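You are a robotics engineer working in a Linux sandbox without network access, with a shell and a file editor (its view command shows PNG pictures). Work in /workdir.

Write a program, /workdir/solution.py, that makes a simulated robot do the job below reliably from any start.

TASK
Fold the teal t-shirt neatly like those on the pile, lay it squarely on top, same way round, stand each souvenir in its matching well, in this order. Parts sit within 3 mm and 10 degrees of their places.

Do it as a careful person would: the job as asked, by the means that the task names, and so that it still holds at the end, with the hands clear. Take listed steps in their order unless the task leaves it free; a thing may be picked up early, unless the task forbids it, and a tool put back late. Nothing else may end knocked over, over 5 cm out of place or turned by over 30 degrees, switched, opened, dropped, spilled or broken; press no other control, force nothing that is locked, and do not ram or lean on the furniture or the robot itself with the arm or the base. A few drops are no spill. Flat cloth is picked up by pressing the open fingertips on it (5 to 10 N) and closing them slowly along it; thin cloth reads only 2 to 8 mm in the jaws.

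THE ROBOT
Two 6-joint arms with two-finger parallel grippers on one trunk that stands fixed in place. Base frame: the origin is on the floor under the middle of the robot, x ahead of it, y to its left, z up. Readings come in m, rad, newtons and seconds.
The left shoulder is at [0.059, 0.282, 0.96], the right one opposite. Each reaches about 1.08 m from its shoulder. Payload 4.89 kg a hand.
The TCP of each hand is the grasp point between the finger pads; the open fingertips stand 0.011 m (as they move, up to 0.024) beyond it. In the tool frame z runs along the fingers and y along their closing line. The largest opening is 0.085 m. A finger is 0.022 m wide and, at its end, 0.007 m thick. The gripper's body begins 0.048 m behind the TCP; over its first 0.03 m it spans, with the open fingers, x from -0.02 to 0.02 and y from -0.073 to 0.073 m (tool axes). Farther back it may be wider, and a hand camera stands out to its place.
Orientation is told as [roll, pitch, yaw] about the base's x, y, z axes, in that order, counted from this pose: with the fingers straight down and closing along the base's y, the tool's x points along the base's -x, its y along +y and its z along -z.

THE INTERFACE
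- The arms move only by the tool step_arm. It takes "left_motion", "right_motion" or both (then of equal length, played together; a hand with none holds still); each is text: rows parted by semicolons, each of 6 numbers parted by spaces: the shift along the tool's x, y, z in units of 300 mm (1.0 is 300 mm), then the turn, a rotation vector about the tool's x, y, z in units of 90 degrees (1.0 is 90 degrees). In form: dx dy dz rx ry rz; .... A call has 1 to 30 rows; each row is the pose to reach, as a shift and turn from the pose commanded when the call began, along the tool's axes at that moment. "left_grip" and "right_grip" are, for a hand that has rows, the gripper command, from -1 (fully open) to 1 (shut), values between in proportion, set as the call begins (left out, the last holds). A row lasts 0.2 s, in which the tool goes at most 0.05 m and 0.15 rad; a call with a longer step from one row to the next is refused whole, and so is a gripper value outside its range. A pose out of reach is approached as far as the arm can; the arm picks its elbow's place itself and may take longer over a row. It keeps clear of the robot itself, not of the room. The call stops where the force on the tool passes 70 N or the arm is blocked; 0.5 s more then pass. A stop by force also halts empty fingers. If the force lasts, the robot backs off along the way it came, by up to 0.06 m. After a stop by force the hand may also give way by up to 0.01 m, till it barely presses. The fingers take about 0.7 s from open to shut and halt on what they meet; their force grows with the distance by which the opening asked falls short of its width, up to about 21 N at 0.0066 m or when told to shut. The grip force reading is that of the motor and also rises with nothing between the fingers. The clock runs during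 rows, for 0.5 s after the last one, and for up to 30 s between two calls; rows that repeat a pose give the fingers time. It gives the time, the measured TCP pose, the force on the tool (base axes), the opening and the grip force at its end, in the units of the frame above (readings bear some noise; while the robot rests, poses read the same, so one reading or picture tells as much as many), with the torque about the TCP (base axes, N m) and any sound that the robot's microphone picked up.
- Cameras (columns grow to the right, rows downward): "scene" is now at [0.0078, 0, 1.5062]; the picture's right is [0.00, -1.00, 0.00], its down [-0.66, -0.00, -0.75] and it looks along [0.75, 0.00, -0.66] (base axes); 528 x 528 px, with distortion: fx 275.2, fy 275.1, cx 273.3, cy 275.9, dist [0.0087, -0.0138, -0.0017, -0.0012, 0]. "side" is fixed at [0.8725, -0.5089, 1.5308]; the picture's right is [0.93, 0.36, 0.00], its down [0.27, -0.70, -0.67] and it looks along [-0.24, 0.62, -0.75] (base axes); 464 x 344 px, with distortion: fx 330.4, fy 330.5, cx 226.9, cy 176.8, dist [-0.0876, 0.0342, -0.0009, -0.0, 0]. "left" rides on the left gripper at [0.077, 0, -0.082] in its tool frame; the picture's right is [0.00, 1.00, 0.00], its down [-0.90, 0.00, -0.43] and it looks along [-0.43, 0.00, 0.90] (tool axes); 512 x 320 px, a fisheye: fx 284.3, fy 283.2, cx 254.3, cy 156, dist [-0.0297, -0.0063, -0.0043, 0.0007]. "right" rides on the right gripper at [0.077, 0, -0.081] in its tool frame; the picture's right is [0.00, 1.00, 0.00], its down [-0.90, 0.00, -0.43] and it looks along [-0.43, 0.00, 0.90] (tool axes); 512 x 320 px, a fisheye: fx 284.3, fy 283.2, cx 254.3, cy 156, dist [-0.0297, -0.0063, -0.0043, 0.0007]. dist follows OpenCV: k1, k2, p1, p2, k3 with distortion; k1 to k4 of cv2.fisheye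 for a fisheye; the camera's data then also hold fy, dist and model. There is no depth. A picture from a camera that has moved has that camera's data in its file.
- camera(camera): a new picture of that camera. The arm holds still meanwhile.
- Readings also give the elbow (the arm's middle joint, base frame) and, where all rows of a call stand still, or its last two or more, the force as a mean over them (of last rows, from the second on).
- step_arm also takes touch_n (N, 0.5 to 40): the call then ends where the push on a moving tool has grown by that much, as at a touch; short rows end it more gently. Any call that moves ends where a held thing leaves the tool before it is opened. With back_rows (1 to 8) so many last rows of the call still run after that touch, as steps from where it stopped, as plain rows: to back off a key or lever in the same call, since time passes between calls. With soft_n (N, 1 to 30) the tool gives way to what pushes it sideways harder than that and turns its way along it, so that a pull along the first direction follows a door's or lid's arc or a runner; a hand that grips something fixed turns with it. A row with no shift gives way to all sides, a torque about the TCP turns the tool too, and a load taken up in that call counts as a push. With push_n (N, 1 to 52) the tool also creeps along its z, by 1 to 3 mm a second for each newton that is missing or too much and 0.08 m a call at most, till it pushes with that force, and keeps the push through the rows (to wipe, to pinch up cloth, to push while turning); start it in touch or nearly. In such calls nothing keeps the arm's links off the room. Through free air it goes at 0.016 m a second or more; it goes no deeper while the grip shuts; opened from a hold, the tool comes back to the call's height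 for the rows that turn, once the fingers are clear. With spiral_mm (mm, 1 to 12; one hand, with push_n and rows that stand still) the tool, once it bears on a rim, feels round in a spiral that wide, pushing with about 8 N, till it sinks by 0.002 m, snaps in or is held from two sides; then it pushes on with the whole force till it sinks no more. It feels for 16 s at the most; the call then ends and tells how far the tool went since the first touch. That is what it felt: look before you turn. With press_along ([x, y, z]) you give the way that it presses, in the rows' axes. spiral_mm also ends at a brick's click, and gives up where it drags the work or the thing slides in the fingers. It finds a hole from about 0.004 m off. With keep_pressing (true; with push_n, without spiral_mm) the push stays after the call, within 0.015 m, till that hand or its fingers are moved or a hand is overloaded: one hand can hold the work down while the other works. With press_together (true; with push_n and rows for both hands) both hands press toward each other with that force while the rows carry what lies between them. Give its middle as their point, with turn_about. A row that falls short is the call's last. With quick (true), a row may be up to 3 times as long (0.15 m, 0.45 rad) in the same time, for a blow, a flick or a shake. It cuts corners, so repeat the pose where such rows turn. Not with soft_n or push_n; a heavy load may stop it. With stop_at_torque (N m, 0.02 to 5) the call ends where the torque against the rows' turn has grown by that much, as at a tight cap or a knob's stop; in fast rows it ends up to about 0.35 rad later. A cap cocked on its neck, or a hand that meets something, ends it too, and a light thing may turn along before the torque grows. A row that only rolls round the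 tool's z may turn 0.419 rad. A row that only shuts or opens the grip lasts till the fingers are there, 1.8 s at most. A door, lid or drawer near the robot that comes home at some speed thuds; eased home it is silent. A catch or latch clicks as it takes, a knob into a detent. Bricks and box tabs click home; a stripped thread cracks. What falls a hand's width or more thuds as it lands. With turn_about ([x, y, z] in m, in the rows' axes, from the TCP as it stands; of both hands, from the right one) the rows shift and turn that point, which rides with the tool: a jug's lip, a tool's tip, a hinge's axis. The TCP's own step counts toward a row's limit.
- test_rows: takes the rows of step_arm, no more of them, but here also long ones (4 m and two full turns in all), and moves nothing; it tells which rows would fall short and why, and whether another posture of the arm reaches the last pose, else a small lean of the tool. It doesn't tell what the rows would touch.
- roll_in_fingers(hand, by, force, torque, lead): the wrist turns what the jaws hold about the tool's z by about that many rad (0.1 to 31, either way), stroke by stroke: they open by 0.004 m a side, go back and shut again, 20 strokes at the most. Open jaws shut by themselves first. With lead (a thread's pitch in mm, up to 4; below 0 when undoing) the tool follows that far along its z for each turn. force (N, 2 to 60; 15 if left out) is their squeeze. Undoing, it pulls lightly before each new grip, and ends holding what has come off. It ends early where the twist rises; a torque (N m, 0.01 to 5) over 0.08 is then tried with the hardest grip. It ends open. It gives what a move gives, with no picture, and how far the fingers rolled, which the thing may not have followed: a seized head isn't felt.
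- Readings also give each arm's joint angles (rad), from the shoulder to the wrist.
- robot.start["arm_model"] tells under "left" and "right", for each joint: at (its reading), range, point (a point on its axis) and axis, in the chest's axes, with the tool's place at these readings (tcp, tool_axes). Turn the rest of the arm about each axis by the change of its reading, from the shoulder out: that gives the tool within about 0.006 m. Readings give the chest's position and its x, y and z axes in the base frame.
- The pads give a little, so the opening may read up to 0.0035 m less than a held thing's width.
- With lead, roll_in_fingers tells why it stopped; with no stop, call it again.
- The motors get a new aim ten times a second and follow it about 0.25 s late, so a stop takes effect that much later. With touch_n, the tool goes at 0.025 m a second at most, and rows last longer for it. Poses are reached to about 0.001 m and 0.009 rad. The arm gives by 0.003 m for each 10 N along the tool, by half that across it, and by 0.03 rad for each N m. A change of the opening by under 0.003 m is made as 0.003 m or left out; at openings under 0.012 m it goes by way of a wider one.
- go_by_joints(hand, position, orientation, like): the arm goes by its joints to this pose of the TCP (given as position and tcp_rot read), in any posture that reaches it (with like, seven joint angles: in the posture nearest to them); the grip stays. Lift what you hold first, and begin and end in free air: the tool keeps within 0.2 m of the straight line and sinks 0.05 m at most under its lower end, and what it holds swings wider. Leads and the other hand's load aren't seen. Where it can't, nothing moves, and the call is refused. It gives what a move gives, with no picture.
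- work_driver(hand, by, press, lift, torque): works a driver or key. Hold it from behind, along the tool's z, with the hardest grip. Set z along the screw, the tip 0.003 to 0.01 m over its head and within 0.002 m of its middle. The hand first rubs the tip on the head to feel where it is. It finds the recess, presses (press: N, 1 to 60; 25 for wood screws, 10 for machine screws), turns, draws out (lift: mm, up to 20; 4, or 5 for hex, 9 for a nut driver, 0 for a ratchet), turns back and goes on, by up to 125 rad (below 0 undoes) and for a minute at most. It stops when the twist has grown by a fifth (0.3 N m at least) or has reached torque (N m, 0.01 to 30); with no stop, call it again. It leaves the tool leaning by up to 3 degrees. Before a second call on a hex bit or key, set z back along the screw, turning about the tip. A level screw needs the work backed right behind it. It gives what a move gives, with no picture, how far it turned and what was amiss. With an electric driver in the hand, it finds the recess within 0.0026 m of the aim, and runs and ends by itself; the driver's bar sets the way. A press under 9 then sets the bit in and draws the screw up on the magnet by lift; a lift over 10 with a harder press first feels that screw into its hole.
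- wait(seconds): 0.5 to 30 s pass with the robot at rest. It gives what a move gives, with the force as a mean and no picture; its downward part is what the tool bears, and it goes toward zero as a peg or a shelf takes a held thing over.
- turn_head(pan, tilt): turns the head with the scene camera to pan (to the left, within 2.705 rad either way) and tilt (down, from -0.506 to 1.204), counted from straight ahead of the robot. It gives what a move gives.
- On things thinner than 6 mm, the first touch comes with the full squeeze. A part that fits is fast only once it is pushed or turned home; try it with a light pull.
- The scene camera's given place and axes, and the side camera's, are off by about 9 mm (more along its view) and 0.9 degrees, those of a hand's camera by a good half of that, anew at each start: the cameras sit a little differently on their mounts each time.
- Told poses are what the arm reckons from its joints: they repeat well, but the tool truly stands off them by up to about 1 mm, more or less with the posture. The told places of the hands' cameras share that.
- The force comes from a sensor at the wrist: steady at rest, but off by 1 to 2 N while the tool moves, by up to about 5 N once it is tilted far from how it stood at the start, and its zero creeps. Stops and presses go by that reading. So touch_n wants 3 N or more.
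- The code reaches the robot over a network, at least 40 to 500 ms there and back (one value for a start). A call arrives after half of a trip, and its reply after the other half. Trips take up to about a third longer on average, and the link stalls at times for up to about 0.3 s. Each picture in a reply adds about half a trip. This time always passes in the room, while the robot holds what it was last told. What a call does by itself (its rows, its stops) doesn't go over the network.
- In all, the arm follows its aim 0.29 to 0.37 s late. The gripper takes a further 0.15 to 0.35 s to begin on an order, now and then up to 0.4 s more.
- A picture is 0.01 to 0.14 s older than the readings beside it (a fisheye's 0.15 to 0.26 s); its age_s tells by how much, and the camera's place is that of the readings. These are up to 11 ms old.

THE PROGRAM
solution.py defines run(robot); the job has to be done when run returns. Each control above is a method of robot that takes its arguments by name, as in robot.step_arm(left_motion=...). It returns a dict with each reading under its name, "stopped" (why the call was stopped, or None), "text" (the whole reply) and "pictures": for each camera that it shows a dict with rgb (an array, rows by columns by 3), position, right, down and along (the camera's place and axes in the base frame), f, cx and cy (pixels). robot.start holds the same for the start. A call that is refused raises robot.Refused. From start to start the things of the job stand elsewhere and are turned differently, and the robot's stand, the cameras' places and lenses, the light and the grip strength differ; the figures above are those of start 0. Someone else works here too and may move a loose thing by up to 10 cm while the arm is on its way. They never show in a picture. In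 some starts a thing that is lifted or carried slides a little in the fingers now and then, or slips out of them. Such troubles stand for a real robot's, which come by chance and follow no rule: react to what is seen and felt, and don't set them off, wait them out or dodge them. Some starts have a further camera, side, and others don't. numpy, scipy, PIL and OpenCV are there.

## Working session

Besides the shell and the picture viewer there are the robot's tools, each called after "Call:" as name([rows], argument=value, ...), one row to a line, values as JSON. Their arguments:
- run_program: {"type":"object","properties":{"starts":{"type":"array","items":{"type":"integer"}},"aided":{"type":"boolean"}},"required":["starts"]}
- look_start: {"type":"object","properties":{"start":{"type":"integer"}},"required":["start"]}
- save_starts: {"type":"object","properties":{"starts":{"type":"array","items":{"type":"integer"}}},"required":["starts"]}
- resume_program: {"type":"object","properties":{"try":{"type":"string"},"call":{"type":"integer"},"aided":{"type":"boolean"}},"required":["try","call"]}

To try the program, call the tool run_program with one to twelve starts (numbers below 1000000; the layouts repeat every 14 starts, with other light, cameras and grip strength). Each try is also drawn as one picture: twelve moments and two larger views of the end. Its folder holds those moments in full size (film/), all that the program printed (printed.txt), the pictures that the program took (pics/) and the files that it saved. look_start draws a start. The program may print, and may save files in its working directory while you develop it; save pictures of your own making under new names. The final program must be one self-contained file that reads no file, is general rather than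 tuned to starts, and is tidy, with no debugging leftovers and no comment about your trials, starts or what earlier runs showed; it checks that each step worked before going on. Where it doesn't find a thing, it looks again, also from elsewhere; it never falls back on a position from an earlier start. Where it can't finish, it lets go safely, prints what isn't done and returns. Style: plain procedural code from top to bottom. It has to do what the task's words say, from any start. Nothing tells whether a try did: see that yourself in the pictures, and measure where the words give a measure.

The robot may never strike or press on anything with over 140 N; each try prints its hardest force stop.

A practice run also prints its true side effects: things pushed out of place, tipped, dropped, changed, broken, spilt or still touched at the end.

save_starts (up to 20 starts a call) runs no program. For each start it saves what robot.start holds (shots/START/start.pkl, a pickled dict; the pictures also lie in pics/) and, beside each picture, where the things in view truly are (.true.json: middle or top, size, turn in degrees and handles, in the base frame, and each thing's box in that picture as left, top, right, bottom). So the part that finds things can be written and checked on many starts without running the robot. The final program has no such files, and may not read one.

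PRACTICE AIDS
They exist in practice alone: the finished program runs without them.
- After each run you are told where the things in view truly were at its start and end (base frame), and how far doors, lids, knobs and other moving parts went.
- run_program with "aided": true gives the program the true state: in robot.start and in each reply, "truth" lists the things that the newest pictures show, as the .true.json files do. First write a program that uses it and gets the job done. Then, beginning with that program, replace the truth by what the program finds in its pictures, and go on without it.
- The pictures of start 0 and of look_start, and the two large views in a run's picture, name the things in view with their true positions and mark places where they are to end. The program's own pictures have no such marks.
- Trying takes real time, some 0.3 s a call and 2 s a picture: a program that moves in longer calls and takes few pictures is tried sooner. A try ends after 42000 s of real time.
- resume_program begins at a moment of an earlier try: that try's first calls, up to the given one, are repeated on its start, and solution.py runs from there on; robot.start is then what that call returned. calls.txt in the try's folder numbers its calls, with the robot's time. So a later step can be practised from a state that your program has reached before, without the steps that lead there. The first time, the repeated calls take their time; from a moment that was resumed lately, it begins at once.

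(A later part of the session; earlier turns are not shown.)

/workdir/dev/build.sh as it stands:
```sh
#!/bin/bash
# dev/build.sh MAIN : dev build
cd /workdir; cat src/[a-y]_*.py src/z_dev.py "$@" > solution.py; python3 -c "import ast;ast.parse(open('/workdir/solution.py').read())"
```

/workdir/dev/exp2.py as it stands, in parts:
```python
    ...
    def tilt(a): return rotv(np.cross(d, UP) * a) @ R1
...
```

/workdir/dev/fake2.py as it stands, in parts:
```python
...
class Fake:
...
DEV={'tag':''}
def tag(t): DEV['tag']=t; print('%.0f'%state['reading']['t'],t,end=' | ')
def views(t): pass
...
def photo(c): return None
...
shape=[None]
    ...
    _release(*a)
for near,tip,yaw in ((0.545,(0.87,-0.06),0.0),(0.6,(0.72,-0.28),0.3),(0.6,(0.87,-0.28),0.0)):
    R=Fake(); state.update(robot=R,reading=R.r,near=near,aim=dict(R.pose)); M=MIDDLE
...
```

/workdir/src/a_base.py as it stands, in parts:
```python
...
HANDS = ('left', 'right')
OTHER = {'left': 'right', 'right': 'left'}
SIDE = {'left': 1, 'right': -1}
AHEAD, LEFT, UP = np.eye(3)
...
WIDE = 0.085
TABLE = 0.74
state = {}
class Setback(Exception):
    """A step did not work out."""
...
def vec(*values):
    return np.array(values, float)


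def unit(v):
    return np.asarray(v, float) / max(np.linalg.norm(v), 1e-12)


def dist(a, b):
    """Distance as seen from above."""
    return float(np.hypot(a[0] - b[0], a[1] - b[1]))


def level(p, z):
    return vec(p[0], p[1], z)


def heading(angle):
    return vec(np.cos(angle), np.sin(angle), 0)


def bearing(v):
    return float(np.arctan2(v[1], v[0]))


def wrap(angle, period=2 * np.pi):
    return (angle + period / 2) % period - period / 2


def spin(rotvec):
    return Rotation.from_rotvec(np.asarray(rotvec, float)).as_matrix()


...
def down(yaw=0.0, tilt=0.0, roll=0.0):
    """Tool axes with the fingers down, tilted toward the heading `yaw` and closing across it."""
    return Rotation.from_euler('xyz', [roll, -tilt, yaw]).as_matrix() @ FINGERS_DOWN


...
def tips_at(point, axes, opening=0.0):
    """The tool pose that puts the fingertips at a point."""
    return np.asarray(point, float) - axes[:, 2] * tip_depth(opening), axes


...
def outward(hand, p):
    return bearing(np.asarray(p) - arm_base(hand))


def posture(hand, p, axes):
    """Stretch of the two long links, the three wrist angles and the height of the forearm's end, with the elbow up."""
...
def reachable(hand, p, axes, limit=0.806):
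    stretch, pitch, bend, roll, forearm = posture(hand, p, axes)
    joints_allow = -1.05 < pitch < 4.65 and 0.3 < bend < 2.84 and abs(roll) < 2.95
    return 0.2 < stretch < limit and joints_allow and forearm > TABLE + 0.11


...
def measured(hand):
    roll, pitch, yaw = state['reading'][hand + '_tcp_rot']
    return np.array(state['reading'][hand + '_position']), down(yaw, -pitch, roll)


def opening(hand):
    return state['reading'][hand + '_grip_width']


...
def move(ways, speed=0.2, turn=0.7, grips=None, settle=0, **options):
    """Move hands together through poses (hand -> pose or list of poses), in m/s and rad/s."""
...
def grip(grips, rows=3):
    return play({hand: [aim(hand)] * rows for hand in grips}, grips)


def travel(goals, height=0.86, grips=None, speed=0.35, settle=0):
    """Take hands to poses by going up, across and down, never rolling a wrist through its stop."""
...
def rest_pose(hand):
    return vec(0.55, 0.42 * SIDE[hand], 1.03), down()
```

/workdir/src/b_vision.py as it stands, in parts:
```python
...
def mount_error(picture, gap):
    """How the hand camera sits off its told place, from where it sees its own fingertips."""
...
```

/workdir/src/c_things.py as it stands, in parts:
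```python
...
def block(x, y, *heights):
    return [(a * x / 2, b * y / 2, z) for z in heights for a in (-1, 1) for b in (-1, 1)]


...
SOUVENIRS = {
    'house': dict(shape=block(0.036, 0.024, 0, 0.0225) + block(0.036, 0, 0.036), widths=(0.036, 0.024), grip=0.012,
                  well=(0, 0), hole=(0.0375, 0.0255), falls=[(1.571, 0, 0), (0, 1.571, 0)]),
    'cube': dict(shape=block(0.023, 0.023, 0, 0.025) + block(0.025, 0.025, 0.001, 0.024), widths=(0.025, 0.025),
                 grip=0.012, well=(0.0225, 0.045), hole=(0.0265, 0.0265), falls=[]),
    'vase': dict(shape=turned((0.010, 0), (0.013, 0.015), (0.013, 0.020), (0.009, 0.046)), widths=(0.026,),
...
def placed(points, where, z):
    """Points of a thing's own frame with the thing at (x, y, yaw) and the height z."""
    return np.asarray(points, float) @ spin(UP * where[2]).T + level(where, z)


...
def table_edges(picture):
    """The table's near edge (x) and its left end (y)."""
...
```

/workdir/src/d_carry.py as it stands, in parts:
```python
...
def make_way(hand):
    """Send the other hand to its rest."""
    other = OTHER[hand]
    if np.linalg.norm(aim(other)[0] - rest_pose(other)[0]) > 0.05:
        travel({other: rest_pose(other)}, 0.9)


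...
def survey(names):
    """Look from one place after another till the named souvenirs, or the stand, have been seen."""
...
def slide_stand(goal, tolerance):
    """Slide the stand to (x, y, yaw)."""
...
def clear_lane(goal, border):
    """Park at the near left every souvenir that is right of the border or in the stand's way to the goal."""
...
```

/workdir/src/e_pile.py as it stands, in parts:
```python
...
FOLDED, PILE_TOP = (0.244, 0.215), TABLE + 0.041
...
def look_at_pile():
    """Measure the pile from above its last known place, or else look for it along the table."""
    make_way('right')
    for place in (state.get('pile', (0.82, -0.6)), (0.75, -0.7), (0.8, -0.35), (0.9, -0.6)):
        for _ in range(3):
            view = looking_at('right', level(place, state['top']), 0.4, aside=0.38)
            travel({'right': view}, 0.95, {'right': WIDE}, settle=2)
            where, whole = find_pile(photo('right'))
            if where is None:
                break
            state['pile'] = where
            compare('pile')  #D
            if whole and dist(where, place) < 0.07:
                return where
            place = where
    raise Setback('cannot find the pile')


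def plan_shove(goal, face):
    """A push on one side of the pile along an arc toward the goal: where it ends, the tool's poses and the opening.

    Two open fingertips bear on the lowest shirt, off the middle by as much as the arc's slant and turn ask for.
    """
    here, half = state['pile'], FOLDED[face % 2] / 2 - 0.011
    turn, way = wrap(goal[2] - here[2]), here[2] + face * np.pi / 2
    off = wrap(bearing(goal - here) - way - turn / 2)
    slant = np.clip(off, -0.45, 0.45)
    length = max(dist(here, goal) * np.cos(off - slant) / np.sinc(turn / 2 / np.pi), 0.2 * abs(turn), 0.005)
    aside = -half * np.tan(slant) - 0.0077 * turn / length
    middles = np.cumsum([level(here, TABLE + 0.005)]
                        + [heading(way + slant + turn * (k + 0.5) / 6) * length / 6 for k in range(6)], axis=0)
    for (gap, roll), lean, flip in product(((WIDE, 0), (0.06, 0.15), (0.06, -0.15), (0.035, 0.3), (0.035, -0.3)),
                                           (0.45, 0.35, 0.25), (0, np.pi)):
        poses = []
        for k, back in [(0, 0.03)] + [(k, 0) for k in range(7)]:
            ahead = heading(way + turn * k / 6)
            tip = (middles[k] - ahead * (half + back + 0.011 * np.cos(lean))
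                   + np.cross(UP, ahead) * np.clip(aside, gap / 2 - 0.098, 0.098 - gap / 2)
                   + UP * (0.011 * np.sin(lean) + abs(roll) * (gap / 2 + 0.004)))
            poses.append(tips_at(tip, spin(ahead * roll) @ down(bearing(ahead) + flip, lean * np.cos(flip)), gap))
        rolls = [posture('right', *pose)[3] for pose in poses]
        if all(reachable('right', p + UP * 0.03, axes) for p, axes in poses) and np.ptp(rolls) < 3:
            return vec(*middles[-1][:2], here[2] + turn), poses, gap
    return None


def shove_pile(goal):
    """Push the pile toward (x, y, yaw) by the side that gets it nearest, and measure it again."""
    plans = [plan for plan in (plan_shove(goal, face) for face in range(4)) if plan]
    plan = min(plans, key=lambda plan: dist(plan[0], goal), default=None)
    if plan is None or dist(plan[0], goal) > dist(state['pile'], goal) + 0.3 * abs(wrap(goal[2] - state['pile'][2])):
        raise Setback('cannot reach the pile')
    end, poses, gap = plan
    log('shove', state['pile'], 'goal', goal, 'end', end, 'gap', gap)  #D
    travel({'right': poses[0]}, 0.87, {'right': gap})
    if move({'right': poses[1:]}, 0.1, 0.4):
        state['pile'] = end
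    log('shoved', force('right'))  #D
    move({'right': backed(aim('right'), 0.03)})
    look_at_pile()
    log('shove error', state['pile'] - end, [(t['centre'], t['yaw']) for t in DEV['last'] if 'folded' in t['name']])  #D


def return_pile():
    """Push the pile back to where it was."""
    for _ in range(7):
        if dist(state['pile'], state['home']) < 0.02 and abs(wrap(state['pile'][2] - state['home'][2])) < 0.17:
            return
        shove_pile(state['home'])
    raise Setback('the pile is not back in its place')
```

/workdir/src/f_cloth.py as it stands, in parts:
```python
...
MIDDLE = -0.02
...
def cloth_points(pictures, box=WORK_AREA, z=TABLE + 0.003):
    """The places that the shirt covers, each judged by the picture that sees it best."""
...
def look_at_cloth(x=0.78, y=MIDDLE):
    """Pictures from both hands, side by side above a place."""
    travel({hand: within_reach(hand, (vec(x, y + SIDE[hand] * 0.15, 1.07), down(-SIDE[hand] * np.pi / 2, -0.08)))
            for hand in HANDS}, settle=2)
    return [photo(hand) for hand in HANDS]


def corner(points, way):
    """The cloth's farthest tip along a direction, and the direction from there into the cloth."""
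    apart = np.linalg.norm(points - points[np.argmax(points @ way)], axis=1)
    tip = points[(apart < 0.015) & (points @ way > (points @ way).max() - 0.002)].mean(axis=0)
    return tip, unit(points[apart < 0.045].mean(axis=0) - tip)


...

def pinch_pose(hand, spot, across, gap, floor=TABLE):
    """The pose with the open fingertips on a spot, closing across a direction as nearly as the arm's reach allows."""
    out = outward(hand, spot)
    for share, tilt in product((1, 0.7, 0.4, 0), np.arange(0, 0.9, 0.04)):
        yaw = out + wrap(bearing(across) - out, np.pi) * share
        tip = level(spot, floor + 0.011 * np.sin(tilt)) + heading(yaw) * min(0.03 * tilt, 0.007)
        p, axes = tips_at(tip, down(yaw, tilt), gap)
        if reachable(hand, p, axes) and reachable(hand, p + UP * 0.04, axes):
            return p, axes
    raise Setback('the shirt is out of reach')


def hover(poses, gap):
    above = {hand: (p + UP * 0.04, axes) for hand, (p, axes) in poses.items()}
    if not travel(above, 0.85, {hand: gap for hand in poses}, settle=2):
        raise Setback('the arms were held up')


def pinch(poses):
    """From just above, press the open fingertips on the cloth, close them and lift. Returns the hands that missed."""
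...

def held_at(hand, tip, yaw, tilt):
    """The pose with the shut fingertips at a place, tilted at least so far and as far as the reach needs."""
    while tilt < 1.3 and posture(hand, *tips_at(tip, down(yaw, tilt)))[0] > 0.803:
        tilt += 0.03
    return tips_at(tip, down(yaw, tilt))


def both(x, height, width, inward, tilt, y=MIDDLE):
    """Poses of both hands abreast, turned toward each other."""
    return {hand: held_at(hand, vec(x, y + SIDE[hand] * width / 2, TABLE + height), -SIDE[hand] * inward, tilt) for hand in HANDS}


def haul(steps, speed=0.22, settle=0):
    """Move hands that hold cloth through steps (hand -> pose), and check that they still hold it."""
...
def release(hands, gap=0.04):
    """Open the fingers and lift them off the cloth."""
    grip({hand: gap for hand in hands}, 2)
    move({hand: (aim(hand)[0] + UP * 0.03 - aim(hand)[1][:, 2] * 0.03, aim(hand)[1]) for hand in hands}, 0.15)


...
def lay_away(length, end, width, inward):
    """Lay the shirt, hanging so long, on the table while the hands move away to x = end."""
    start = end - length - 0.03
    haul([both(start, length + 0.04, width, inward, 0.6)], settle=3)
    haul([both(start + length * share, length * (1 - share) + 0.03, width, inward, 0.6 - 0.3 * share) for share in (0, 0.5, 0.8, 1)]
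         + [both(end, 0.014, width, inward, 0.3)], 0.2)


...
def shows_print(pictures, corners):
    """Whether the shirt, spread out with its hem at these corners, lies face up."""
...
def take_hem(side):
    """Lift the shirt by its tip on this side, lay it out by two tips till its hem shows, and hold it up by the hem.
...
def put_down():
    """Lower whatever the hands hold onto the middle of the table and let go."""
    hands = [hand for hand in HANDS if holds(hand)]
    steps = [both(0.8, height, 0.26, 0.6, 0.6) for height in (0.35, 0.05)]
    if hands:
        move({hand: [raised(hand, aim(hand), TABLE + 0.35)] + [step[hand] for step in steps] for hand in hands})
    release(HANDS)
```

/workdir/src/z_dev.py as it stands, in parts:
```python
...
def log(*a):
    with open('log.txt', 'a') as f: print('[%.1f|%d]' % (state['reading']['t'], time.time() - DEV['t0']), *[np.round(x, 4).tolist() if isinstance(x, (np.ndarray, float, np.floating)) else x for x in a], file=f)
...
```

View /workdir/v/a.png

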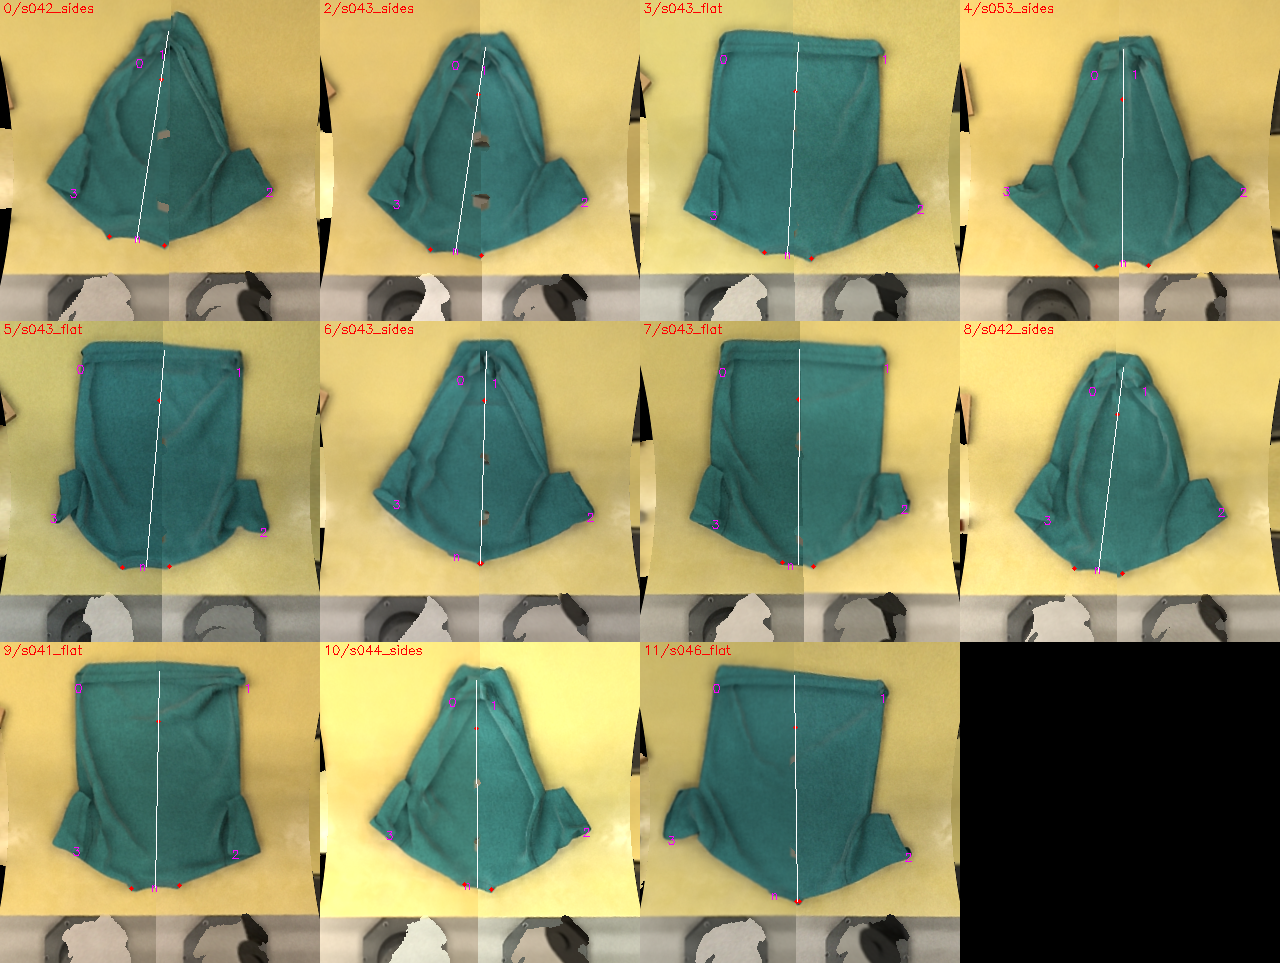

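```bash
cd /workdir && cat > src/g_fold.py <<'EOF'


# ---------------------------------------------------------------- folding

SHIRT_LENGTH = 0.48


def arc(start, end, rise, shares):
    """Points of an arch from one place to another."""
    return [start + (end - start) * (1 - np.cos(np.pi * s)) / 2 + UP * rise * np.sin(np.pi * s) for s in shares]


def lay_face_down(width):
    """Lay the shirt, held by its hem, on its face with the collar toward the robot."""
    near = state['near']
    end = min(near + SHIRT_LENGTH - 0.01, 1.035)
    if DEV['drag']:  #D
        haul([both(near - 0.07, 0.53, width, 0.5, 0.6), both(near - 0.07, 0.36, width, 0.5, 0.6)], settle=2)  #D
        haul([both(x, z, width, 0.5, tilt) for x, z, tilt in ((near + 0.12, 0.3, 0.6), (end - 0.13, 0.14, 0.45), (end, 0.03, 0.3), (end, 0.014, 0.3))], 0.2)  #D
    else: lay_away(SHIRT_LENGTH - 0.015, end, width, 0.5)  #D
    if DEV['tuck']:  #D
        radius = width / 2 - 0.1  #D
        way = arc(vec(end, width / 2, 0.012), vec(end - 0.012, width / 2 - 2 * radius, 0.012), 0.8 * radius, (0.2, 0.4, 0.6, 0.8, 1))  #D
        haul([both(x, height, 2 * y, inward, 0.55) for (x, y, height), inward in zip(way, np.linspace(0.55, 0.8, 5))], 0.1)  #D
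        return release(HANDS, 0.025)  #D
    release(HANDS)


def shirt_frame(points):
    """The middle of the shirt's neck, the direction from there to the hem, and the one to the left of it."""
    far = np.percentile(points[:, 0], 99)
    rows = [points[np.abs(points[:, 0] - far + back) < 0.004] for back in np.arange(0.05, 0.23, 0.02)]
    middles = [vec(row[:, 0].mean(), (row[:, 1].min() + row[:, 1].max()) / 2, 0) for row in rows if len(row)]
    peaks = [corner(points, heading(np.pi + turn))[0] for turn in (-0.26, 0.26)]
    if 0.085 < dist(*peaks) < 0.135:
        middles += peaks * 2 if False else [np.mean(peaks, axis=0)] * 3
    slope, offset = np.polyfit(*np.array(middles).T[:2], 1)
    along, origin = unit(vec(1, slope, 0)), vec(0, offset, 0)
    return origin + along * np.percentile((points - origin) @ along, 0.05), along, np.cross(UP, along)


def turn_in(hands, spots, lines, along, outwards):
    """Pinch the cloth at spots and turn it inward over lines (hand -> point) that run along the shirt."""
    poses = {hand: pinch_pose(hand, spots[hand], hands[hand], 0.045, 0.45) for hand in hands}
    hover(poses, 0.045)
    if pinch(poses):
        return release(hands)
    steps = [{} for _ in range(6)]
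    for hand, spot in spots.items():
        radius = (spot - lines[hand]) @ outwards
        end = spot - outwards * 2 * radius + along * ((lines[hand] - spot) @ along)
        way = arc(level(spot, TABLE + 0.008), level(end, TABLE + 0.014), 0.8 * radius, np.linspace(1 / 6, 1, 6))
        leaning = 0.35 * (SIDE[hand] * outwards[1] > 0)
        for step, tip, share in zip(steps, way, (0.3, 0.6, 0.8, 1, 1, 1)):
            step[hand] = tipped(hand, tip, spin(np.cross(UP, outwards) * leaning * share) @ poses[hand][1])
    haul(steps, 0.15)
    release(hands, 0.03)


def fold_side(points, frame, hand, with_hem):
    """Turn one side of the shirt in: that side's hand takes the hem's corner, the other one the sleeve."""
    neck, along, left = frame
    outwards, other = left * SIDE[hand], OTHER[hand]
    up, out = (points - neck) @ along, (points - neck) @ outwards
    tip, inward = corner(points[up < 0.27], outwards)
    spots = {other: tip + inward * 0.02}
    lines = {other: neck + outwards * 0.113 + along * ((spots[other] - neck) @ along - 0.015)}
    across = {other: heading(outward(other, tip))}
    if with_hem:
        height = up[out > out[up > up.max() - 0.08].max() - 0.04].max() - 0.035
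        spots[hand] = neck + along * height + outwards * (out[np.abs(up - height) < 0.01].max() - 0.014)
        lines[hand] = neck + along * height + outwards * 0.105
        across[hand] = along
    log('side', hand, {h: ((s - neck) @ along, (s - neck) @ outwards) for h, s in spots.items()})  #D
    turn_in(across, spots, lines, along, outwards)


def fold_sides():
    """Turn both sides in, so that the shirt becomes a strip. Returns the places that it covers and its frame."""
    points = cloth_points(look_at_cloth())
    frame = shirt_frame(points)
    for turns in range(5):
        neck, along, left = frame
        up, aside = (points - neck) @ along, (points - neck) @ left
        hand = max(HANDS, key=lambda hand: (aside * SIDE[hand]).max())
        out = aside * SIDE[hand]
        log('frame', neck, along, 'length', up.max(), 'widths', [(round(aside[np.abs(up - u) < 0.005].min(), 3), round(aside[np.abs(up - u) < 0.005].max(), 3)) for u in (0.06, 0.14, 0.22, 0.3, 0.37)])  #D
        if out.max() < 0.135 or turns == 4:
            break
        fold_side(points, frame, hand, out[up > 0.33].max() > 0.14)
        points = cloth_points(look_at_cloth(), z=TABLE + 0.008)
    return points, frame


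def fold_half(points, frame):
    """Bring the strip's hem over to the collar."""
    neck, along, left = frame
    up, aside = (points - neck) @ along, (points - neck) @ left
    neck = neck + along * np.percentile(up, 0.05)
    up = (points - neck) @ along
    height = min(np.percentile(up, 99.5) - 0.045, (1.02 - neck[0]) / along[0])
    row = aside[np.abs(up - height) < 0.01]
    spots = {hand: neck + along * height + left * SIDE[hand] * ((row * SIDE[hand]).max() - 0.015) for hand in HANDS}
    poses = {hand: pinch_pose(hand, spot, heading(outward(hand, spot)), 0.05) for hand, spot in spots.items()}
    log('half', neck, along, 'length', up.max(), height, row.min(), row.max())  #D
    hover(poses, 0.05)
    if pinch(poses):
        raise Setback('cannot pinch the hem')
    way = 2 * (height - 0.25)
    shift = -along * way - left * (row.max() + row.min()) / 2
    ways = {hand: arc(level(spot, TABLE + 0.012), level(spot + shift, TABLE + 0.025), 0.38 * way, np.linspace(0.12, 1, 8))
            for hand, spot in spots.items()}
    haul([{hand: held_at(hand, ways[hand][k], outward(hand, spots[hand]), 0.55) for hand in HANDS} for k in range(8)], 0.18)
    release(HANDS, 0.03)
    DEV['neck'] = neck  #D


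def packet_fold(points):
    """The middle of the packet's fold, which is its far edge, the yaw square to it, and its length."""
    middle = np.median(points[:, 1])
    edge = np.array([(y, points[np.abs(points[:, 1] - y) < 0.003, 0].max()) for y in middle + np.linspace(-0.07, 0.07, 15)])
    ahead = heading(-np.arctan(np.polyfit(*edge.T, 1)[0]))
    far, left = np.mean(edge @ ahead[1::-1]), np.cross(UP, ahead)
    right_end, left_end = np.percentile((points @ left)[points @ ahead > far - 0.04], (0.5, 99.5))
    return ahead * far + left * (left_end + right_end) / 2, bearing(ahead), left_end - right_end


def holding_fold(middle, yaw, tilt, half, gap=0.0):
    """Poses of both hands at the ends of the packet's fold."""
    turn = spin(UP * yaw) @ spin(-LEFT * tilt)
    return {hand: tips_at(middle + heading(yaw + np.pi / 2) * SIDE[hand] * half, turn @ down(-SIDE[hand] * np.pi / 2, 0.3), gap)
            for hand in HANDS}


def over_pile(pile, half, *way):
    """Steps of both hands with the fold, given as distance ahead of the pile's middle, height over it and tilt."""
    return [holding_fold(placed(vec(ahead, 0, height), pile, PILE_TOP), pile[2], tilt, half) for ahead, height, tilt in way]


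LAYING = ((0.0, 0.26, 0.7), (0.135, 0.26, 1.1), (0.135, 0.21, 1.1), (0.03, 0.125, 0.95), (-0.062, 0.035, 0.85),
          (-0.092, 0.015, 0.85))


def ready_for_packet(pile):
    """Whether the pile at (x, y, yaw) lies on the table, clear of the packet and within reach of both hands."""
    corners = placed(block(0.225, 0.206, 0), pile, 0)
    return (corners[:, 0].min() > state['near'] - 0.015 and corners[:, 1].max() < state['border']
            and all(reachable(hand, *step[hand], 0.809) for step in over_pile(pile, 0.085, *LAYING) for hand in HANDS))


def fetch_pile():
    """Push the pile to where both hands reach it."""
    state.setdefault('home', look_at_pile())
    for _ in range(5):
        here = state['pile']
        if ready_for_packet(here):
            return
        goals = [vec(x, state['border'] - 0.02 - 0.1125 * np.sin(yaw) - 0.103 * np.cos(yaw), yaw)
                 for x in np.arange(0.68, 0.9, 0.02) for yaw in np.arange(0.1, 0.85, 0.1)]
        goals = [goal for goal in goals if all(ready_for_packet(goal + slack) for slack in (vec(0.02, -0.015, -0.1), vec(-0.015, 0, 0)))]
        if not goals:
            break
        shove_pile(min(goals, key=lambda goal: abs(wrap(bearing(goal - here) - (goal[2] + here[2] + np.pi) / 2))
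                       + 0.6 * abs(goal[2] - here[2])))
    raise Setback('cannot bring the pile within reach')


def lay_on_pile(points):
    """Take the packet by the ends of its fold and lay it on the pile, collar side up."""
    fold, yaw, width = packet_fold(points)
    log('packet', fold, yaw, width, 'F', (fold - DEV['neck']) @ heading(yaw))  #D
    half, back = min(width / 2 - 0.02, 0.1), -heading(yaw)
    poses = holding_fold(level(fold + back * 0.006, TABLE + 0.004), yaw, 0, half, 0.055)
    hover(poses, 0.055)
    if pinch(poses):
        raise Setback('cannot pinch the fold')
    haul([holding_fold(level(fold + back * way, TABLE + height), yaw, 0, half)
          for way, height in ((0.02, 0.08), (0.08, 0.2), (0.1, 0.28))], 0.15)
    steps = over_pile(state['pile'], half, *LAYING)
    haul(steps[:2], 0.15, settle=3)
    views('over')  #D
    haul(steps[2:], 0.12)
    grip({hand: 0.03 for hand in HANDS}, 2)
    steps = over_pile(state['pile'], half, (-0.132, 0.025, 0.85), (-0.152, 0.1, 0.6))
    move({hand: [step[hand] for step in steps] for hand in HANDS}, 0.12)
    state['top'], state['border'] = PILE_TOP + 0.025, 0.2
EOF
sed -i 's/        middles += peaks \* 2 if False else \[np.mean(peaks, axis=0)\] \* 3/        middles += [np.mean(peaks, axis=0)] * 3/' src/g_fold.py
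python3 - <<'EOF'
p='/workdir/src/f_cloth.py'; s=open(p).read()
s=s.replace('''def pinch_pose(hand, spot, across, gap, floor=TABLE):''','''def pinch_pose(hand, spot, across, gap, least=0.0):''')
s=s.replace("np.arange(0, 0.9, 0.04)):\n        yaw = out","np.arange(least, 0.9, 0.04)):\n        yaw = out").replace("level(spot, floor + 0.011","level(spot, TABLE + 0.011")
s=s.replace('''def held_at(hand, tip, yaw, tilt):''','''def tipped(hand, tip, axes):
    """The pose with the shut fingertips at a place, tilted away from the arm's base as far as the reach needs."""
    for _ in range(20):
        if posture(hand, *tips_at(tip, axes))[0] > 0.803:
            axes = spin(heading(outward(hand, tip) - np.pi / 2) * 0.03) @ axes
    return tips_at(tip, axes)


def held_at(hand, tip, yaw, tilt):''')
open(p,'w').write(s)
EOF
cat > src/h_job.py <<'EOF'


# ---------------------------------------------------------------- the job

def get_ready():
    """Measure the hand cameras, the table and all that is on it."""
    move({hand: (vec(0.66, 0.3 * SIDE[hand], 1.08), down(0, 0.5)) for hand in HANDS}, 0.35, 1.3,
         {hand: WIDE for hand in HANDS}, settle=2)
    for hand in HANDS:
        state['mount'][hand] = mount_error(photo(hand), opening(hand))[0]
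    state['near'], state['left'] = table_edges(photo('scene'))
    state['heap'] = np.unique(np.round(cloth_points(look_at_cloth(y=-0.1))[:, :2] / 0.016), axis=0) * 0.016
    survey([*SOUVENIRS, 'stand'])
    state['stand_home'] = state['stand']


def clear_table():
    """Make room for the shirt: the souvenirs and the stand go to the left."""
    goal = vec(0.93, max(0.355, state['stand'][1]), state['stand'][2])
    clear_lane(goal, 0.29)
    slide_stand(goal, 0.02)


def fold_and_pile(side):
    """Open the shirt out, starting from its tip on this side, fold it and lay it on the pile."""
    tag('rope')  #D
    width = take_hem(side)
    tag('laydown')  #D
    lay_face_down(width)
    tag('sides')  #D
    points, frame = fold_sides()
    tag('half')  #D
    fold_half(points, frame)
    points = cloth_points(look_at_cloth(0.72), z=TABLE + 0.012)
    state['border'] = points[:, 1].min() - 0.01
    tag('fetch')  #D
    fetch_pile()
    tag('lay')  #D
    lay_on_pile(points)
    tag('result')  #D
    look_at_pile()
    views('result')  #D


def trouble_with(step, *arguments):
    """Do a step. If it fails, put down what the hands hold and tell why; else return None."""
    try:
        step(*arguments)
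    except (Setback, state['robot'].Refused) as trouble:
        log('TROUBLE', traceback.format_exc()); print(DEV['tag'], trouble); views('trouble')  #D
        put_down()
        return str(trouble)
    return None


def run(robot):
    state.update(robot=robot, reading=robot.start, mount={}, table_colour={}, seated=[], heap=[], top=PILE_TOP, border=0.0)
    state['aim'] = {hand: measured(hand) for hand in HANDS}
    variants()  #D
    tag('ready')  #D
    trouble = trouble_with(get_ready)
    if trouble:
        print('Not done: the shirt and the souvenirs;', trouble)
        return
    tag('clear')  #D
    troubles = {'the shirt': trouble_with(clear_table)}
    state['heap'] = []
    if not troubles['the shirt']:
        for side in (1, -1, -1):
            troubles['the shirt'] = trouble_with(fold_and_pile, side)
            if not troubles['the shirt'] or 'home' in state:
                break
            if DEV['tag'] != 'rope': break  #D
    if 'home' in state:
        tag('return')  #D
        troubles['the pile'] = trouble_with(return_pile)
    tag('stand')  #D
    troubles['the stand'] = trouble_with(slide_stand, state['stand_home'], 0.006)
    for name in SOUVENIRS:
        tag('seat-' + name)  #D
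        troubles['the ' + name] = trouble_with(seat, name)
    travel({hand: rest_pose(hand) for hand in HANDS}, 0.9)
    for what, trouble in troubles.items():
        if trouble:
            print('Not done:', what + ';', trouble)
EOF
cat > dev/main_full.py <<'EOF'
LP = [0.5346, 0.6668, 0.5821, 0.556, 0.683, 0.5193, 0.5957, 0.5092, 0.6646, 0.629, 0.5397, 0.6048]
def variants():
    k = int(np.argmin(np.abs(np.array(LP) - state['robot'].start['left_position'][0])))
    DEV.update(drag=k % 2, tuck=k % 3 == 0); log('variant', k, DEV['drag'], DEV['tuck'])
_run = run
def run(robot):
    try: _run(robot); print('t', state['reading']['t'], state['seated'])
    except Exception as e:
        log(traceback.format_exc()); print('CRASH', DEV['tag'], repr(e))
EOF
python3 - <<'EOF'
s=open('/workdir/dev/fake2.py').read()
a=s.index('for near,tip,yaw in')
s=s[:a]+'''def shows_print(*a): return True
def compare(*a): pass
def look_at_pile(): return state['pile']
DEV['last']=[]
HOMES=[(0.887,-0.507,-0.57),(0.829,-0.613,-0.24),(0.847,-0.614,0.445),(0.781,-0.616,0.15),(0.856,-0.576,0.12),(0.857,-0.638,0.3),(0.834,-0.52,-0.47),(0.75,-0.737,0.17),(0.748,-0.53,0.2),(0.854,-0.491,0.55),(0.873,-0.62,0.21),(0.81,-0.707,0.21),(0.858,-0.604,-0.4),(0.93,-0.6,0),(0.93,-0.55,-0.5),(0.93,-0.7,0.4)]
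def report(R):
    print(); seen=set()
    for b in R.bad:
        if b[:3] not in seen: print('  ',b)
        seen.add(b[:3])
for near,drag,tuck in ((0.545,1,0),(0.6,0,0),(0.6,1,1)):
    R=Fake(); state.update(robot=R,reading=R.r,near=near,aim=dict(R.pose)); M=MIDDLE; DEV.update(drag=drag,tuck=tuck); tip=(0.87,-0.06)
    shape[0]=[tip,(tip[0]+0.1,tip[1]-0.1),(tip[0]-0.1,tip[1]-0.1)]
    nxt=[[(0.83,0.26),(0.88,0),(0.84,-0.25),(0.72,0)],[(near+.42,0.28),(near+.42,-0.3),(near+0.24,-0.18),(near+0.12,-0.19),(near+0.2,0.1)],[(near+.42,0.15),(near+.42,-0.19),(near+0.07,-0.18),(near+0.07,0.14)]]
    tag('hem'); w=take_hem(1)
    tag('laydown'); lay_face_down(0.31); e=min(near+.47,1.035)+0.025
    full=lambda s:[(e,M+s*(.1 if tuck else .16)),(e-.25,M+s*.17),(e-.24,M+s*.22),(e-.33,M+s*.27),(e-.44,M+s*.055),(e-.43,M)]
    done=lambda s:[(e,M+s*.09),(e-.41,M+s*.1),(e-.44,M+s*.055),(e-.43,M)]
    shape[0]=full(1)+full(-1)[::-1]
    nxt=[done(1)+full(-1)[::-1],done(1)+done(-1)[::-1]]
    tag('sides'); P,F=fold_sides()
    tag('half'); fold_half(P,F)
    shape[0]=[(e-.23,M+.1),(e-.23,M-.1),(e-.46,M-.1),(e-.46,M+.1)]
    P=cloth_points(look_at_cloth(0.72)); state['border']=M-0.11; state['top']=PILE_TOP
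    state['pile']=vec(*HOMES[0]); state.pop('home',None); tag('fetch'); fetch_pile(); print(state['pile'],end='')
    tag('lay'); lay_on_pile(P); tag('return'); return_pile(); tag('end'); report(R)
_shove=shove_pile
def shove_pile(g): _shove(g); print('->',state['pile'],end=' ')
for near in (0.55,0.6):
  for H in HOMES:
    R=Fake(); state.update(robot=R,reading=R.r,near=near,aim=dict(R.pose),pile=vec(*H),border=-0.14); state.pop('home',None); print(near,H,end=' ')
    try: fetch_pile(); print('| back',end=' '); return_pile()
    except Setback as e: print(e,end='')
    report(R)
'''
open('/workdir/dev/fake2.py','w').write(s)
EOF
python3 dev/fake2.py
```

```text
0 hem | 88 laydown | 97 sides | 131 half | 146 fetch | [ 0.8323 -0.2565  0.1   ]154 lay | 175 return | 184 end | 
   (174.8, 'return', 'close', np.float64(0.017))
0 hem | 86 laydown | 95 sides | 129 half | 144 fetch | [ 0.8323 -0.2565  0.1   ]152 lay | 172 return | 182 end | 
   (172.2, 'return', 'close', np.float64(0.017))
0 hem | 86 laydown | 98 sides | 130 half | 145 fetch | [ 0.8323 -0.2565  0.1   ]153 lay | 174 return | 183 end | 
   (100.7, 'sides', 'close', np.float64(0.016))
   (115.5, 'sides', 'close', np.float64(0.016))
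   (173.5, 'return', 'close', np.float64(0.017))
0.55 (0.887, -0.507, -0.57) -> [ 0.8335 -0.2619  0.1   ] | back -> [ 0.887  -0.5071 -0.57  ] 
0.55 (0.829, -0.613, -0.24) -> [ 0.78   -0.2737  0.1   ] | back -> [ 0.829 -0.613 -0.24 ] 
0.55 (0.847, -0.614, 0.445) -> [ 0.7    -0.2987  0.4   ] | back -> [ 0.847 -0.614  0.445] 
0.55 (0.781, -0.616, 0.15) -> [ 0.74   -0.2737  0.1   ] | back -> [ 0.781 -0.616  0.15 ] 
0.55 (0.856, -0.576, 0.12) -> [ 0.78   -0.2833  0.2   ] | back -> [ 0.856 -0.576  0.12 ] 
0.55 (0.857, -0.638, 0.3) -> [ 0.74   -0.2916  0.3   ] | back -> [ 0.857 -0.638  0.3  ] 
0.55 (0.834, -0.52, -0.47) -> [ 0.78   -0.2736  0.1   ] | back -> [ 0.834  -0.5201 -0.47  ] 
0.55 (0.75, -0.737, 0.17) -> [ 0.68   -0.2737  0.1   ] | back -> [ 0.75  -0.737  0.17 ] 
0.55 (0.748, -0.53, 0.2) -> [ 0.7    -0.2833  0.2   ] | back -> [ 0.748 -0.53   0.2  ] 
0.55 (0.854, -0.491, 0.55) -> [ 0.74   -0.3085  0.6   ] | back -> [ 0.854 -0.491  0.55 ] 
0.55 (0.873, -0.62, 0.21) -> [ 0.78   -0.2833  0.2   ] | back -> [ 0.873 -0.62   0.21 ] 
0.55 (0.81, -0.707, 0.21) -> [ 0.72   -0.2833  0.2   ] | back -> [ 0.81  -0.707  0.21 ] 
0.55 (0.858, -0.604, -0.4) -> [ 0.78   -0.2736  0.1   ] | back -> [ 0.858  -0.6041 -0.4   ] 
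0.55 (0.93, -0.6, 0) -> [ 0.9518 -0.5881  0.1   ] -> [ 0.967  -0.5788  0.1   ] cannot reach the pile
0.55 (0.93, -0.55, -0.5) -> [ 0.8546 -0.2545  0.1   ] -> [ 0.8279 -0.3277  0.1   ] -> [ 0.7907 -0.2671  0.1   ] | back -> [ 0.8671 -0.5662 -0.5   ] -> [ 0.929  -0.5693 -0.5   ] 
0.55 (0.93, -0.7, 0.4) -> [ 1.0549 -0.5578  0.4   ] -> [ 1.0637 -0.5479  0.4   ] cannot reach the pile
0.6 (0.887, -0.507, -0.57) -> [ 0.8335 -0.2619  0.1   ] | back -> [ 0.887  -0.5071 -0.57  ] 
0.6 (0.829, -0.613, -0.24) -> [ 0.78   -0.2737  0.1   ] | back -> [ 0.829 -0.613 -0.24 ] 
0.6 (0.847, -0.614, 0.445) -> [ 0.74   -0.2916  0.3   ] | back -> [ 0.847 -0.614  0.445] 
0.6 (0.781, -0.616, 0.15) -> [ 0.74   -0.2737  0.1   ] | back -> [ 0.781 -0.616  0.15 ] 
0.6 (0.856, -0.576, 0.12) -> [ 0.78   -0.2833  0.2   ] | back -> [ 0.856 -0.576  0.12 ] 
0.6 (0.857, -0.638, 0.3) -> [ 0.74   -0.2916  0.3   ] | back -> [ 0.857 -0.638  0.3  ] 
0.6 (0.834, -0.52, -0.47) -> [ 0.78   -0.2736  0.1   ] | back -> [ 0.834  -0.5201 -0.47  ] 
0.6 (0.75, -0.737, 0.17) -> [ 0.74   -0.2737  0.1   ] | back -> [ 0.75  -0.737  0.17 ] 
0.6 (0.748, -0.53, 0.2) -> [ 0.74   -0.2833  0.2   ] | back -> [ 0.748 -0.53   0.2  ] 
0.6 (0.854, -0.491, 0.55) -> [ 0.76   -0.3043  0.5   ] | back -> [ 0.854 -0.491  0.55 ] 
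0.6 (0.873, -0.62, 0.21) -> [ 0.78   -0.2833  0.2   ] | back -> [ 0.873 -0.62   0.21 ] 
0.6 (0.81, -0.707, 0.21) -> [ 0.74   -0.2833  0.2   ] | back -> [ 0.81  -0.707  0.21 ] 
0.6 (0.858, -0.604, -0.4) -> [ 0.78   -0.2736  0.1   ] | back -> [ 0.858  -0.6041 -0.4   ] 
0.6 (0.93, -0.6, 0) -> [ 0.9518 -0.5881  0.1   ] -> [ 0.967  -0.5788  0.1   ] cannot reach the pile
0.6 (0.93, -0.55, -0.5) -> [ 0.8546 -0.2545  0.1   ] -> [ 0.8349 -0.3084  0.1   ] -> [ 0.8045 -0.2587  0.1   ] | back -> [ 0.882  -0.5624 -0.5   ] -> [ 0.9293 -0.5648 -0.5   ] 
0.6 (0.93, -0.7, 0.4) -> [ 1.0549 -0.5578  0.4   ] -> [ 1.0637 -0.5479  0.4   ] cannot reach the pile
```

```bash
cd /workdir && python3 - <<'EOF'
p='/workdir/src/e_pile.py'; s=open(p).read()
s=s.replace('''((WIDE, 0), (0.06, 0.15), (0.06, -0.15), (0.035, 0.3), (0.035, -0.3)),
                                           (0.45, 0.35, 0.25), (0, np.pi)):''','''((WIDE, 0), (0.06, 0.15), (0.06, -0.15), (0.035, 0.3), (0.035, -0.3),
                                            (0.02, 0.5), (0.02, -0.5)), (0.45, 0.35, 0.25), (0, np.pi)):''')
s=s.replace('''def shove_pile(goal):
    """Push the pile toward (x, y, yaw) by the side that gets it nearest, and measure it again."""
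    plans = [plan for plan in (plan_shove(goal, face) for face in range(4)) if plan]
    plan = min(plans, key=lambda plan: dist(plan[0], goal), default=None)
    if plan is None or dist(plan[0], goal) > dist(state['pile'], goal) + 0.3 * abs(wrap(goal[2] - state['pile'][2])):
        raise Setback('cannot reach the pile')
    end, poses, gap = plan
''','''def shove_pile(goals):
    """Push the pile to the first of these (x, y, yaw) that one arc leads to, or else toward one, and measure it again."""
    plans = []
    for goal, face in product(goals, range(4)):
        plan = plan_shove(goal, face) if (goal - state['pile'])[:2] @ heading(goal[2] + face * np.pi / 2)[:2] > -0.01 else None
        plans += [(dist(plan[0], goal), len(plans), plan)] if plan else []
        if plans and plans[-1][0] < 0.005:
            break
    if not plans or min(plans)[0] > dist(state['pile'], goals[0]) + 0.3 * abs(wrap(goals[0][2] - state['pile'][2])):
        raise Setback('cannot reach the pile')
    end, poses, gap = min(plans)[2]
''')
s=s.replace("shove_pile(state['home'])","shove_pile([state['home']])")
open(p,'w').write(s)
p='/workdir/src/g_fold.py'; s=open(p).read()
s=s.replace('''        shove_pile(min(goals, key=lambda goal: abs(wrap(bearing(goal - here) - (goal[2] + here[2] + np.pi) / 2))
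                       + 0.6 * abs(goal[2] - here[2])))''','''        shove_pile(sorted(goals, key=lambda goal: abs(wrap(bearing(goal - here) - (goal[2] + here[2] + np.pi) / 2))
                          + 0.4 * abs(goal[2] - here[2]))[:12])''')
s=s.replace('''    hover(poses, 0.045)
    if pinch(poses):
        return release(hands)''','''    if len(hands) == 1:
        make_way(*hands)
    hover(poses, 0.045)
    if pinch(poses):
        return release(hands)''')
s=s.replace('''    steps = over_pile(state['pile'], half, (-0.132, 0.025, 0.85), (-0.152, 0.1, 0.6))
''','''    steps = over_pile(state['pile'], half, (-0.132, 0.025, 0.85)) + over_pile(state['pile'], half + 0.05, (-0.152, 0.1, 0.6))
''')
open(p,'w').write(s)
EOF
python3 dev/fake2.py | cut -c1-170 | head -24
cat > dev/main_pile.py <<'EOF'
def run(robot):
    state.update(robot=robot, reading=robot.start, mount={}, table_colour={}, seated=[], heap=[], top=PILE_TOP, border=-0.33)
    state['aim'] = {hand: measured(hand) for hand in HANDS}
    try: job()
    except Exception as e:
        log(traceback.format_exc()); print('FAILED', DEV['tag'], repr(e))
def job():
    global TABLE, pinch, holds
    move({h: (vec(0.66, 0.3 * SIDE[h], 1.08), down(0, 0.5)) for h in HANDS}, 0.35, 1.3, settle=2)
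    state['mount']['right'] = mount_error(photo('right'), opening('right'))[0]
    state['near'] = 0.56
    tag('pile'); home = state['home'] = look_at_pile().copy()
    # the push that the job would make, played further right
    state['border'] = -0.135; real = shove_pile; wanted = []
    class Done(Exception): pass
    def spy(goals):
        for g in goals:
            p = plan_shove(g, 1)
            if p and dist(p[0], g) < 0.005: wanted.append(g); break
        else: wanted.append(goals[0])
        raise Done
    globals()['shove_pile'] = spy
    try: fetch_pile()
    except Done: pass
    globals()['shove_pile'] = real; state['border'] = -0.33
    shift = vec(0, -0.54 - wanted[0][1], 0); shift[1] = max(shift[1], -0.76 - home[1]); log('wanted', wanted[0], shift)
    state['home'] = home + shift; tag('out'); return_pile()
    goal = state['pile'] + wanted[0] - home; cut = min(1, (-0.52 - state['pile'][1]) / (goal[1] - state['pile'][1]))
    tag('fetch'); shove_pile([state['pile'] + (goal - state['pile']) * cut])
    tag('back'); return_pile()
    if abs(home[1] + 0.507) < 0.008 or abs(home[1] + 0.737) < 0.008:
        tag('air'); TABLE += 0.11; M = MIDDLE; e = 1.06 if home[1] < -0.6 else 1.04
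        def pinch(poses):
            move(poses, 0.15); grip({h: 0.003 for h in poses}); return []
        holds = lambda h: True
        def poly(P):
            im = np.zeros((700, 700), np.uint8); cv2.fillPoly(im, [np.round((np.array(P) - [0.3, -0.7]) / 0.002).astype(np.int32)], 1)
            return np.c_[np.argwhere(im)[:, ::-1] * 0.002 + [0.3, -0.7], np.zeros(int(im.sum()))]
        full = lambda s: [(e, M + s * .16), (e - .25, M + s * .17), (e - .24, M + s * .22), (e - .33, M + s * .27), (e - .44, M + s * .055), (e - .43, M)]
        P = poly(full(1) + full(-1)[::-1]); F = shirt_frame(P)
        for h in HANDS:
            look_at_cloth(); fold_side(P, F, h, True); views('air')
        look_at_cloth()
EOF
dev/build.sh dev/main_pile.py
```

```text
0 hem | 88 laydown | 97 sides | 131 half | 146 fetch | [ 0.7818 -0.2972  0.6   ]154 lay | 175 return | 184 end | 
   (174.8, 'return', 'close', np.float64(0.017))
0 hem | 86 laydown | 95 sides | 129 half | 144 fetch | [ 0.7818 -0.2972  0.6   ]152 lay | 173 return | 182 end | 
   (172.6, 'return', 'close', np.float64(0.017))
0 hem | 86 laydown | 98 sides | 136 half | 151 fetch | [ 0.7818 -0.2972  0.6   ]160 lay | 180 return | 190 end | 
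   (180.1, 'return', 'close', np.float64(0.017))
0.55 (0.887, -0.507, -0.57) -> [ 0.7858 -0.3052  0.6   ] | back -> [ 0.8872 -0.5073 -0.57  ] 
0.55 (0.829, -0.613, -0.24) -> [ 0.78   -0.3041  0.5   ] | back -> [ 0.829  -0.6132 -0.24  ] 
0.55 (0.847, -0.614, 0.445) -> [ 0.7    -0.2987  0.4   ] | back -> [ 0.847 -0.614  0.445] 
0.55 (0.781, -0.616, 0.15) -> [ 0.74   -0.2737  0.1   ] | back -> [ 0.781 -0.616  0.15 ] 
0.55 (0.856, -0.576, 0.12) -> [ 0.78   -0.2987  0.4   ] | back -> [ 0.856 -0.576  0.12 ] 
0.55 (0.857, -0.638, 0.3) -> [ 0.74   -0.2916  0.3   ] | back -> [ 0.857 -0.638  0.3  ] 
0.55 (0.834, -0.52, -0.47) -> [ 0.7799 -0.3083  0.6   ] | back -> [ 0.8341 -0.5203 -0.47  ] 
0.55 (0.75, -0.737, 0.17) -> [ 0.68   -0.2737  0.1   ] | back -> [ 0.75  -0.737  0.17 ] 
0.55 (0.748, -0.53, 0.2) -> [ 0.7    -0.2833  0.2   ] | back -> [ 0.748 -0.53   0.2  ] 
0.55 (0.854, -0.491, 0.55) -> [ 0.74   -0.3085  0.6   ] | back -> [ 0.854 -0.491  0.55 ] 
0.55 (0.873, -0.62, 0.21) -> [ 0.78   -0.2916  0.3   ] | back -> [ 0.873 -0.62   0.21 ] 
0.55 (0.81, -0.707, 0.21) -> [ 0.72   -0.2833  0.2   ] | back -> [ 0.81  -0.707  0.21 ] 
0.55 (0.858, -0.604, -0.4) -> [ 0.7799 -0.3082  0.6   ] | back -> [ 0.8581 -0.6043 -0.4   ] 
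0.55 (0.93, -0.6, 0) -> [ 0.7799 -0.3084  0.6   ] | back -> [ 0.9301 -0.6001  0.    ] 
0.55 (0.93, -0.55, -0.5) -> [ 0.7937 -0.3006  0.6   ] | back -> [ 0.9302 -0.5503 -0.5   ] 
0.55 (0.93, -0.7, 0.4) -> [ 1.0637 -0.5479  0.4   ] cannot reach the pile
0.6 (0.887, -0.507, -0.57) -> [ 0.7858 -0.3052  0.6   ] | back -> [ 0.8872 -0.5073 -0.57  ] 
0.6 (0.829, -0.613, -0.24) -> [ 0.78   -0.3041  0.5   ] | back -> [ 0.829  -0.6132 -0.24  ] 
```

```bash
cd /workdir && python3 - <<'EOF'
p='/workdir/src/e_pile.py'; s=open(p).read()
s=s.replace("""    make_way('right')
    for place in""","""    for place in""").replace("travel({'right': view}, 0.95, {'right': WIDE}, settle=2)","travel({'left': rest_pose('left'), 'right': view}, 0.95, {'right': WIDE}, settle=2)")
open(p,'w').write(s)
EOF
dev/build.sh dev/main_pile.py
```

```text
(no output)
```

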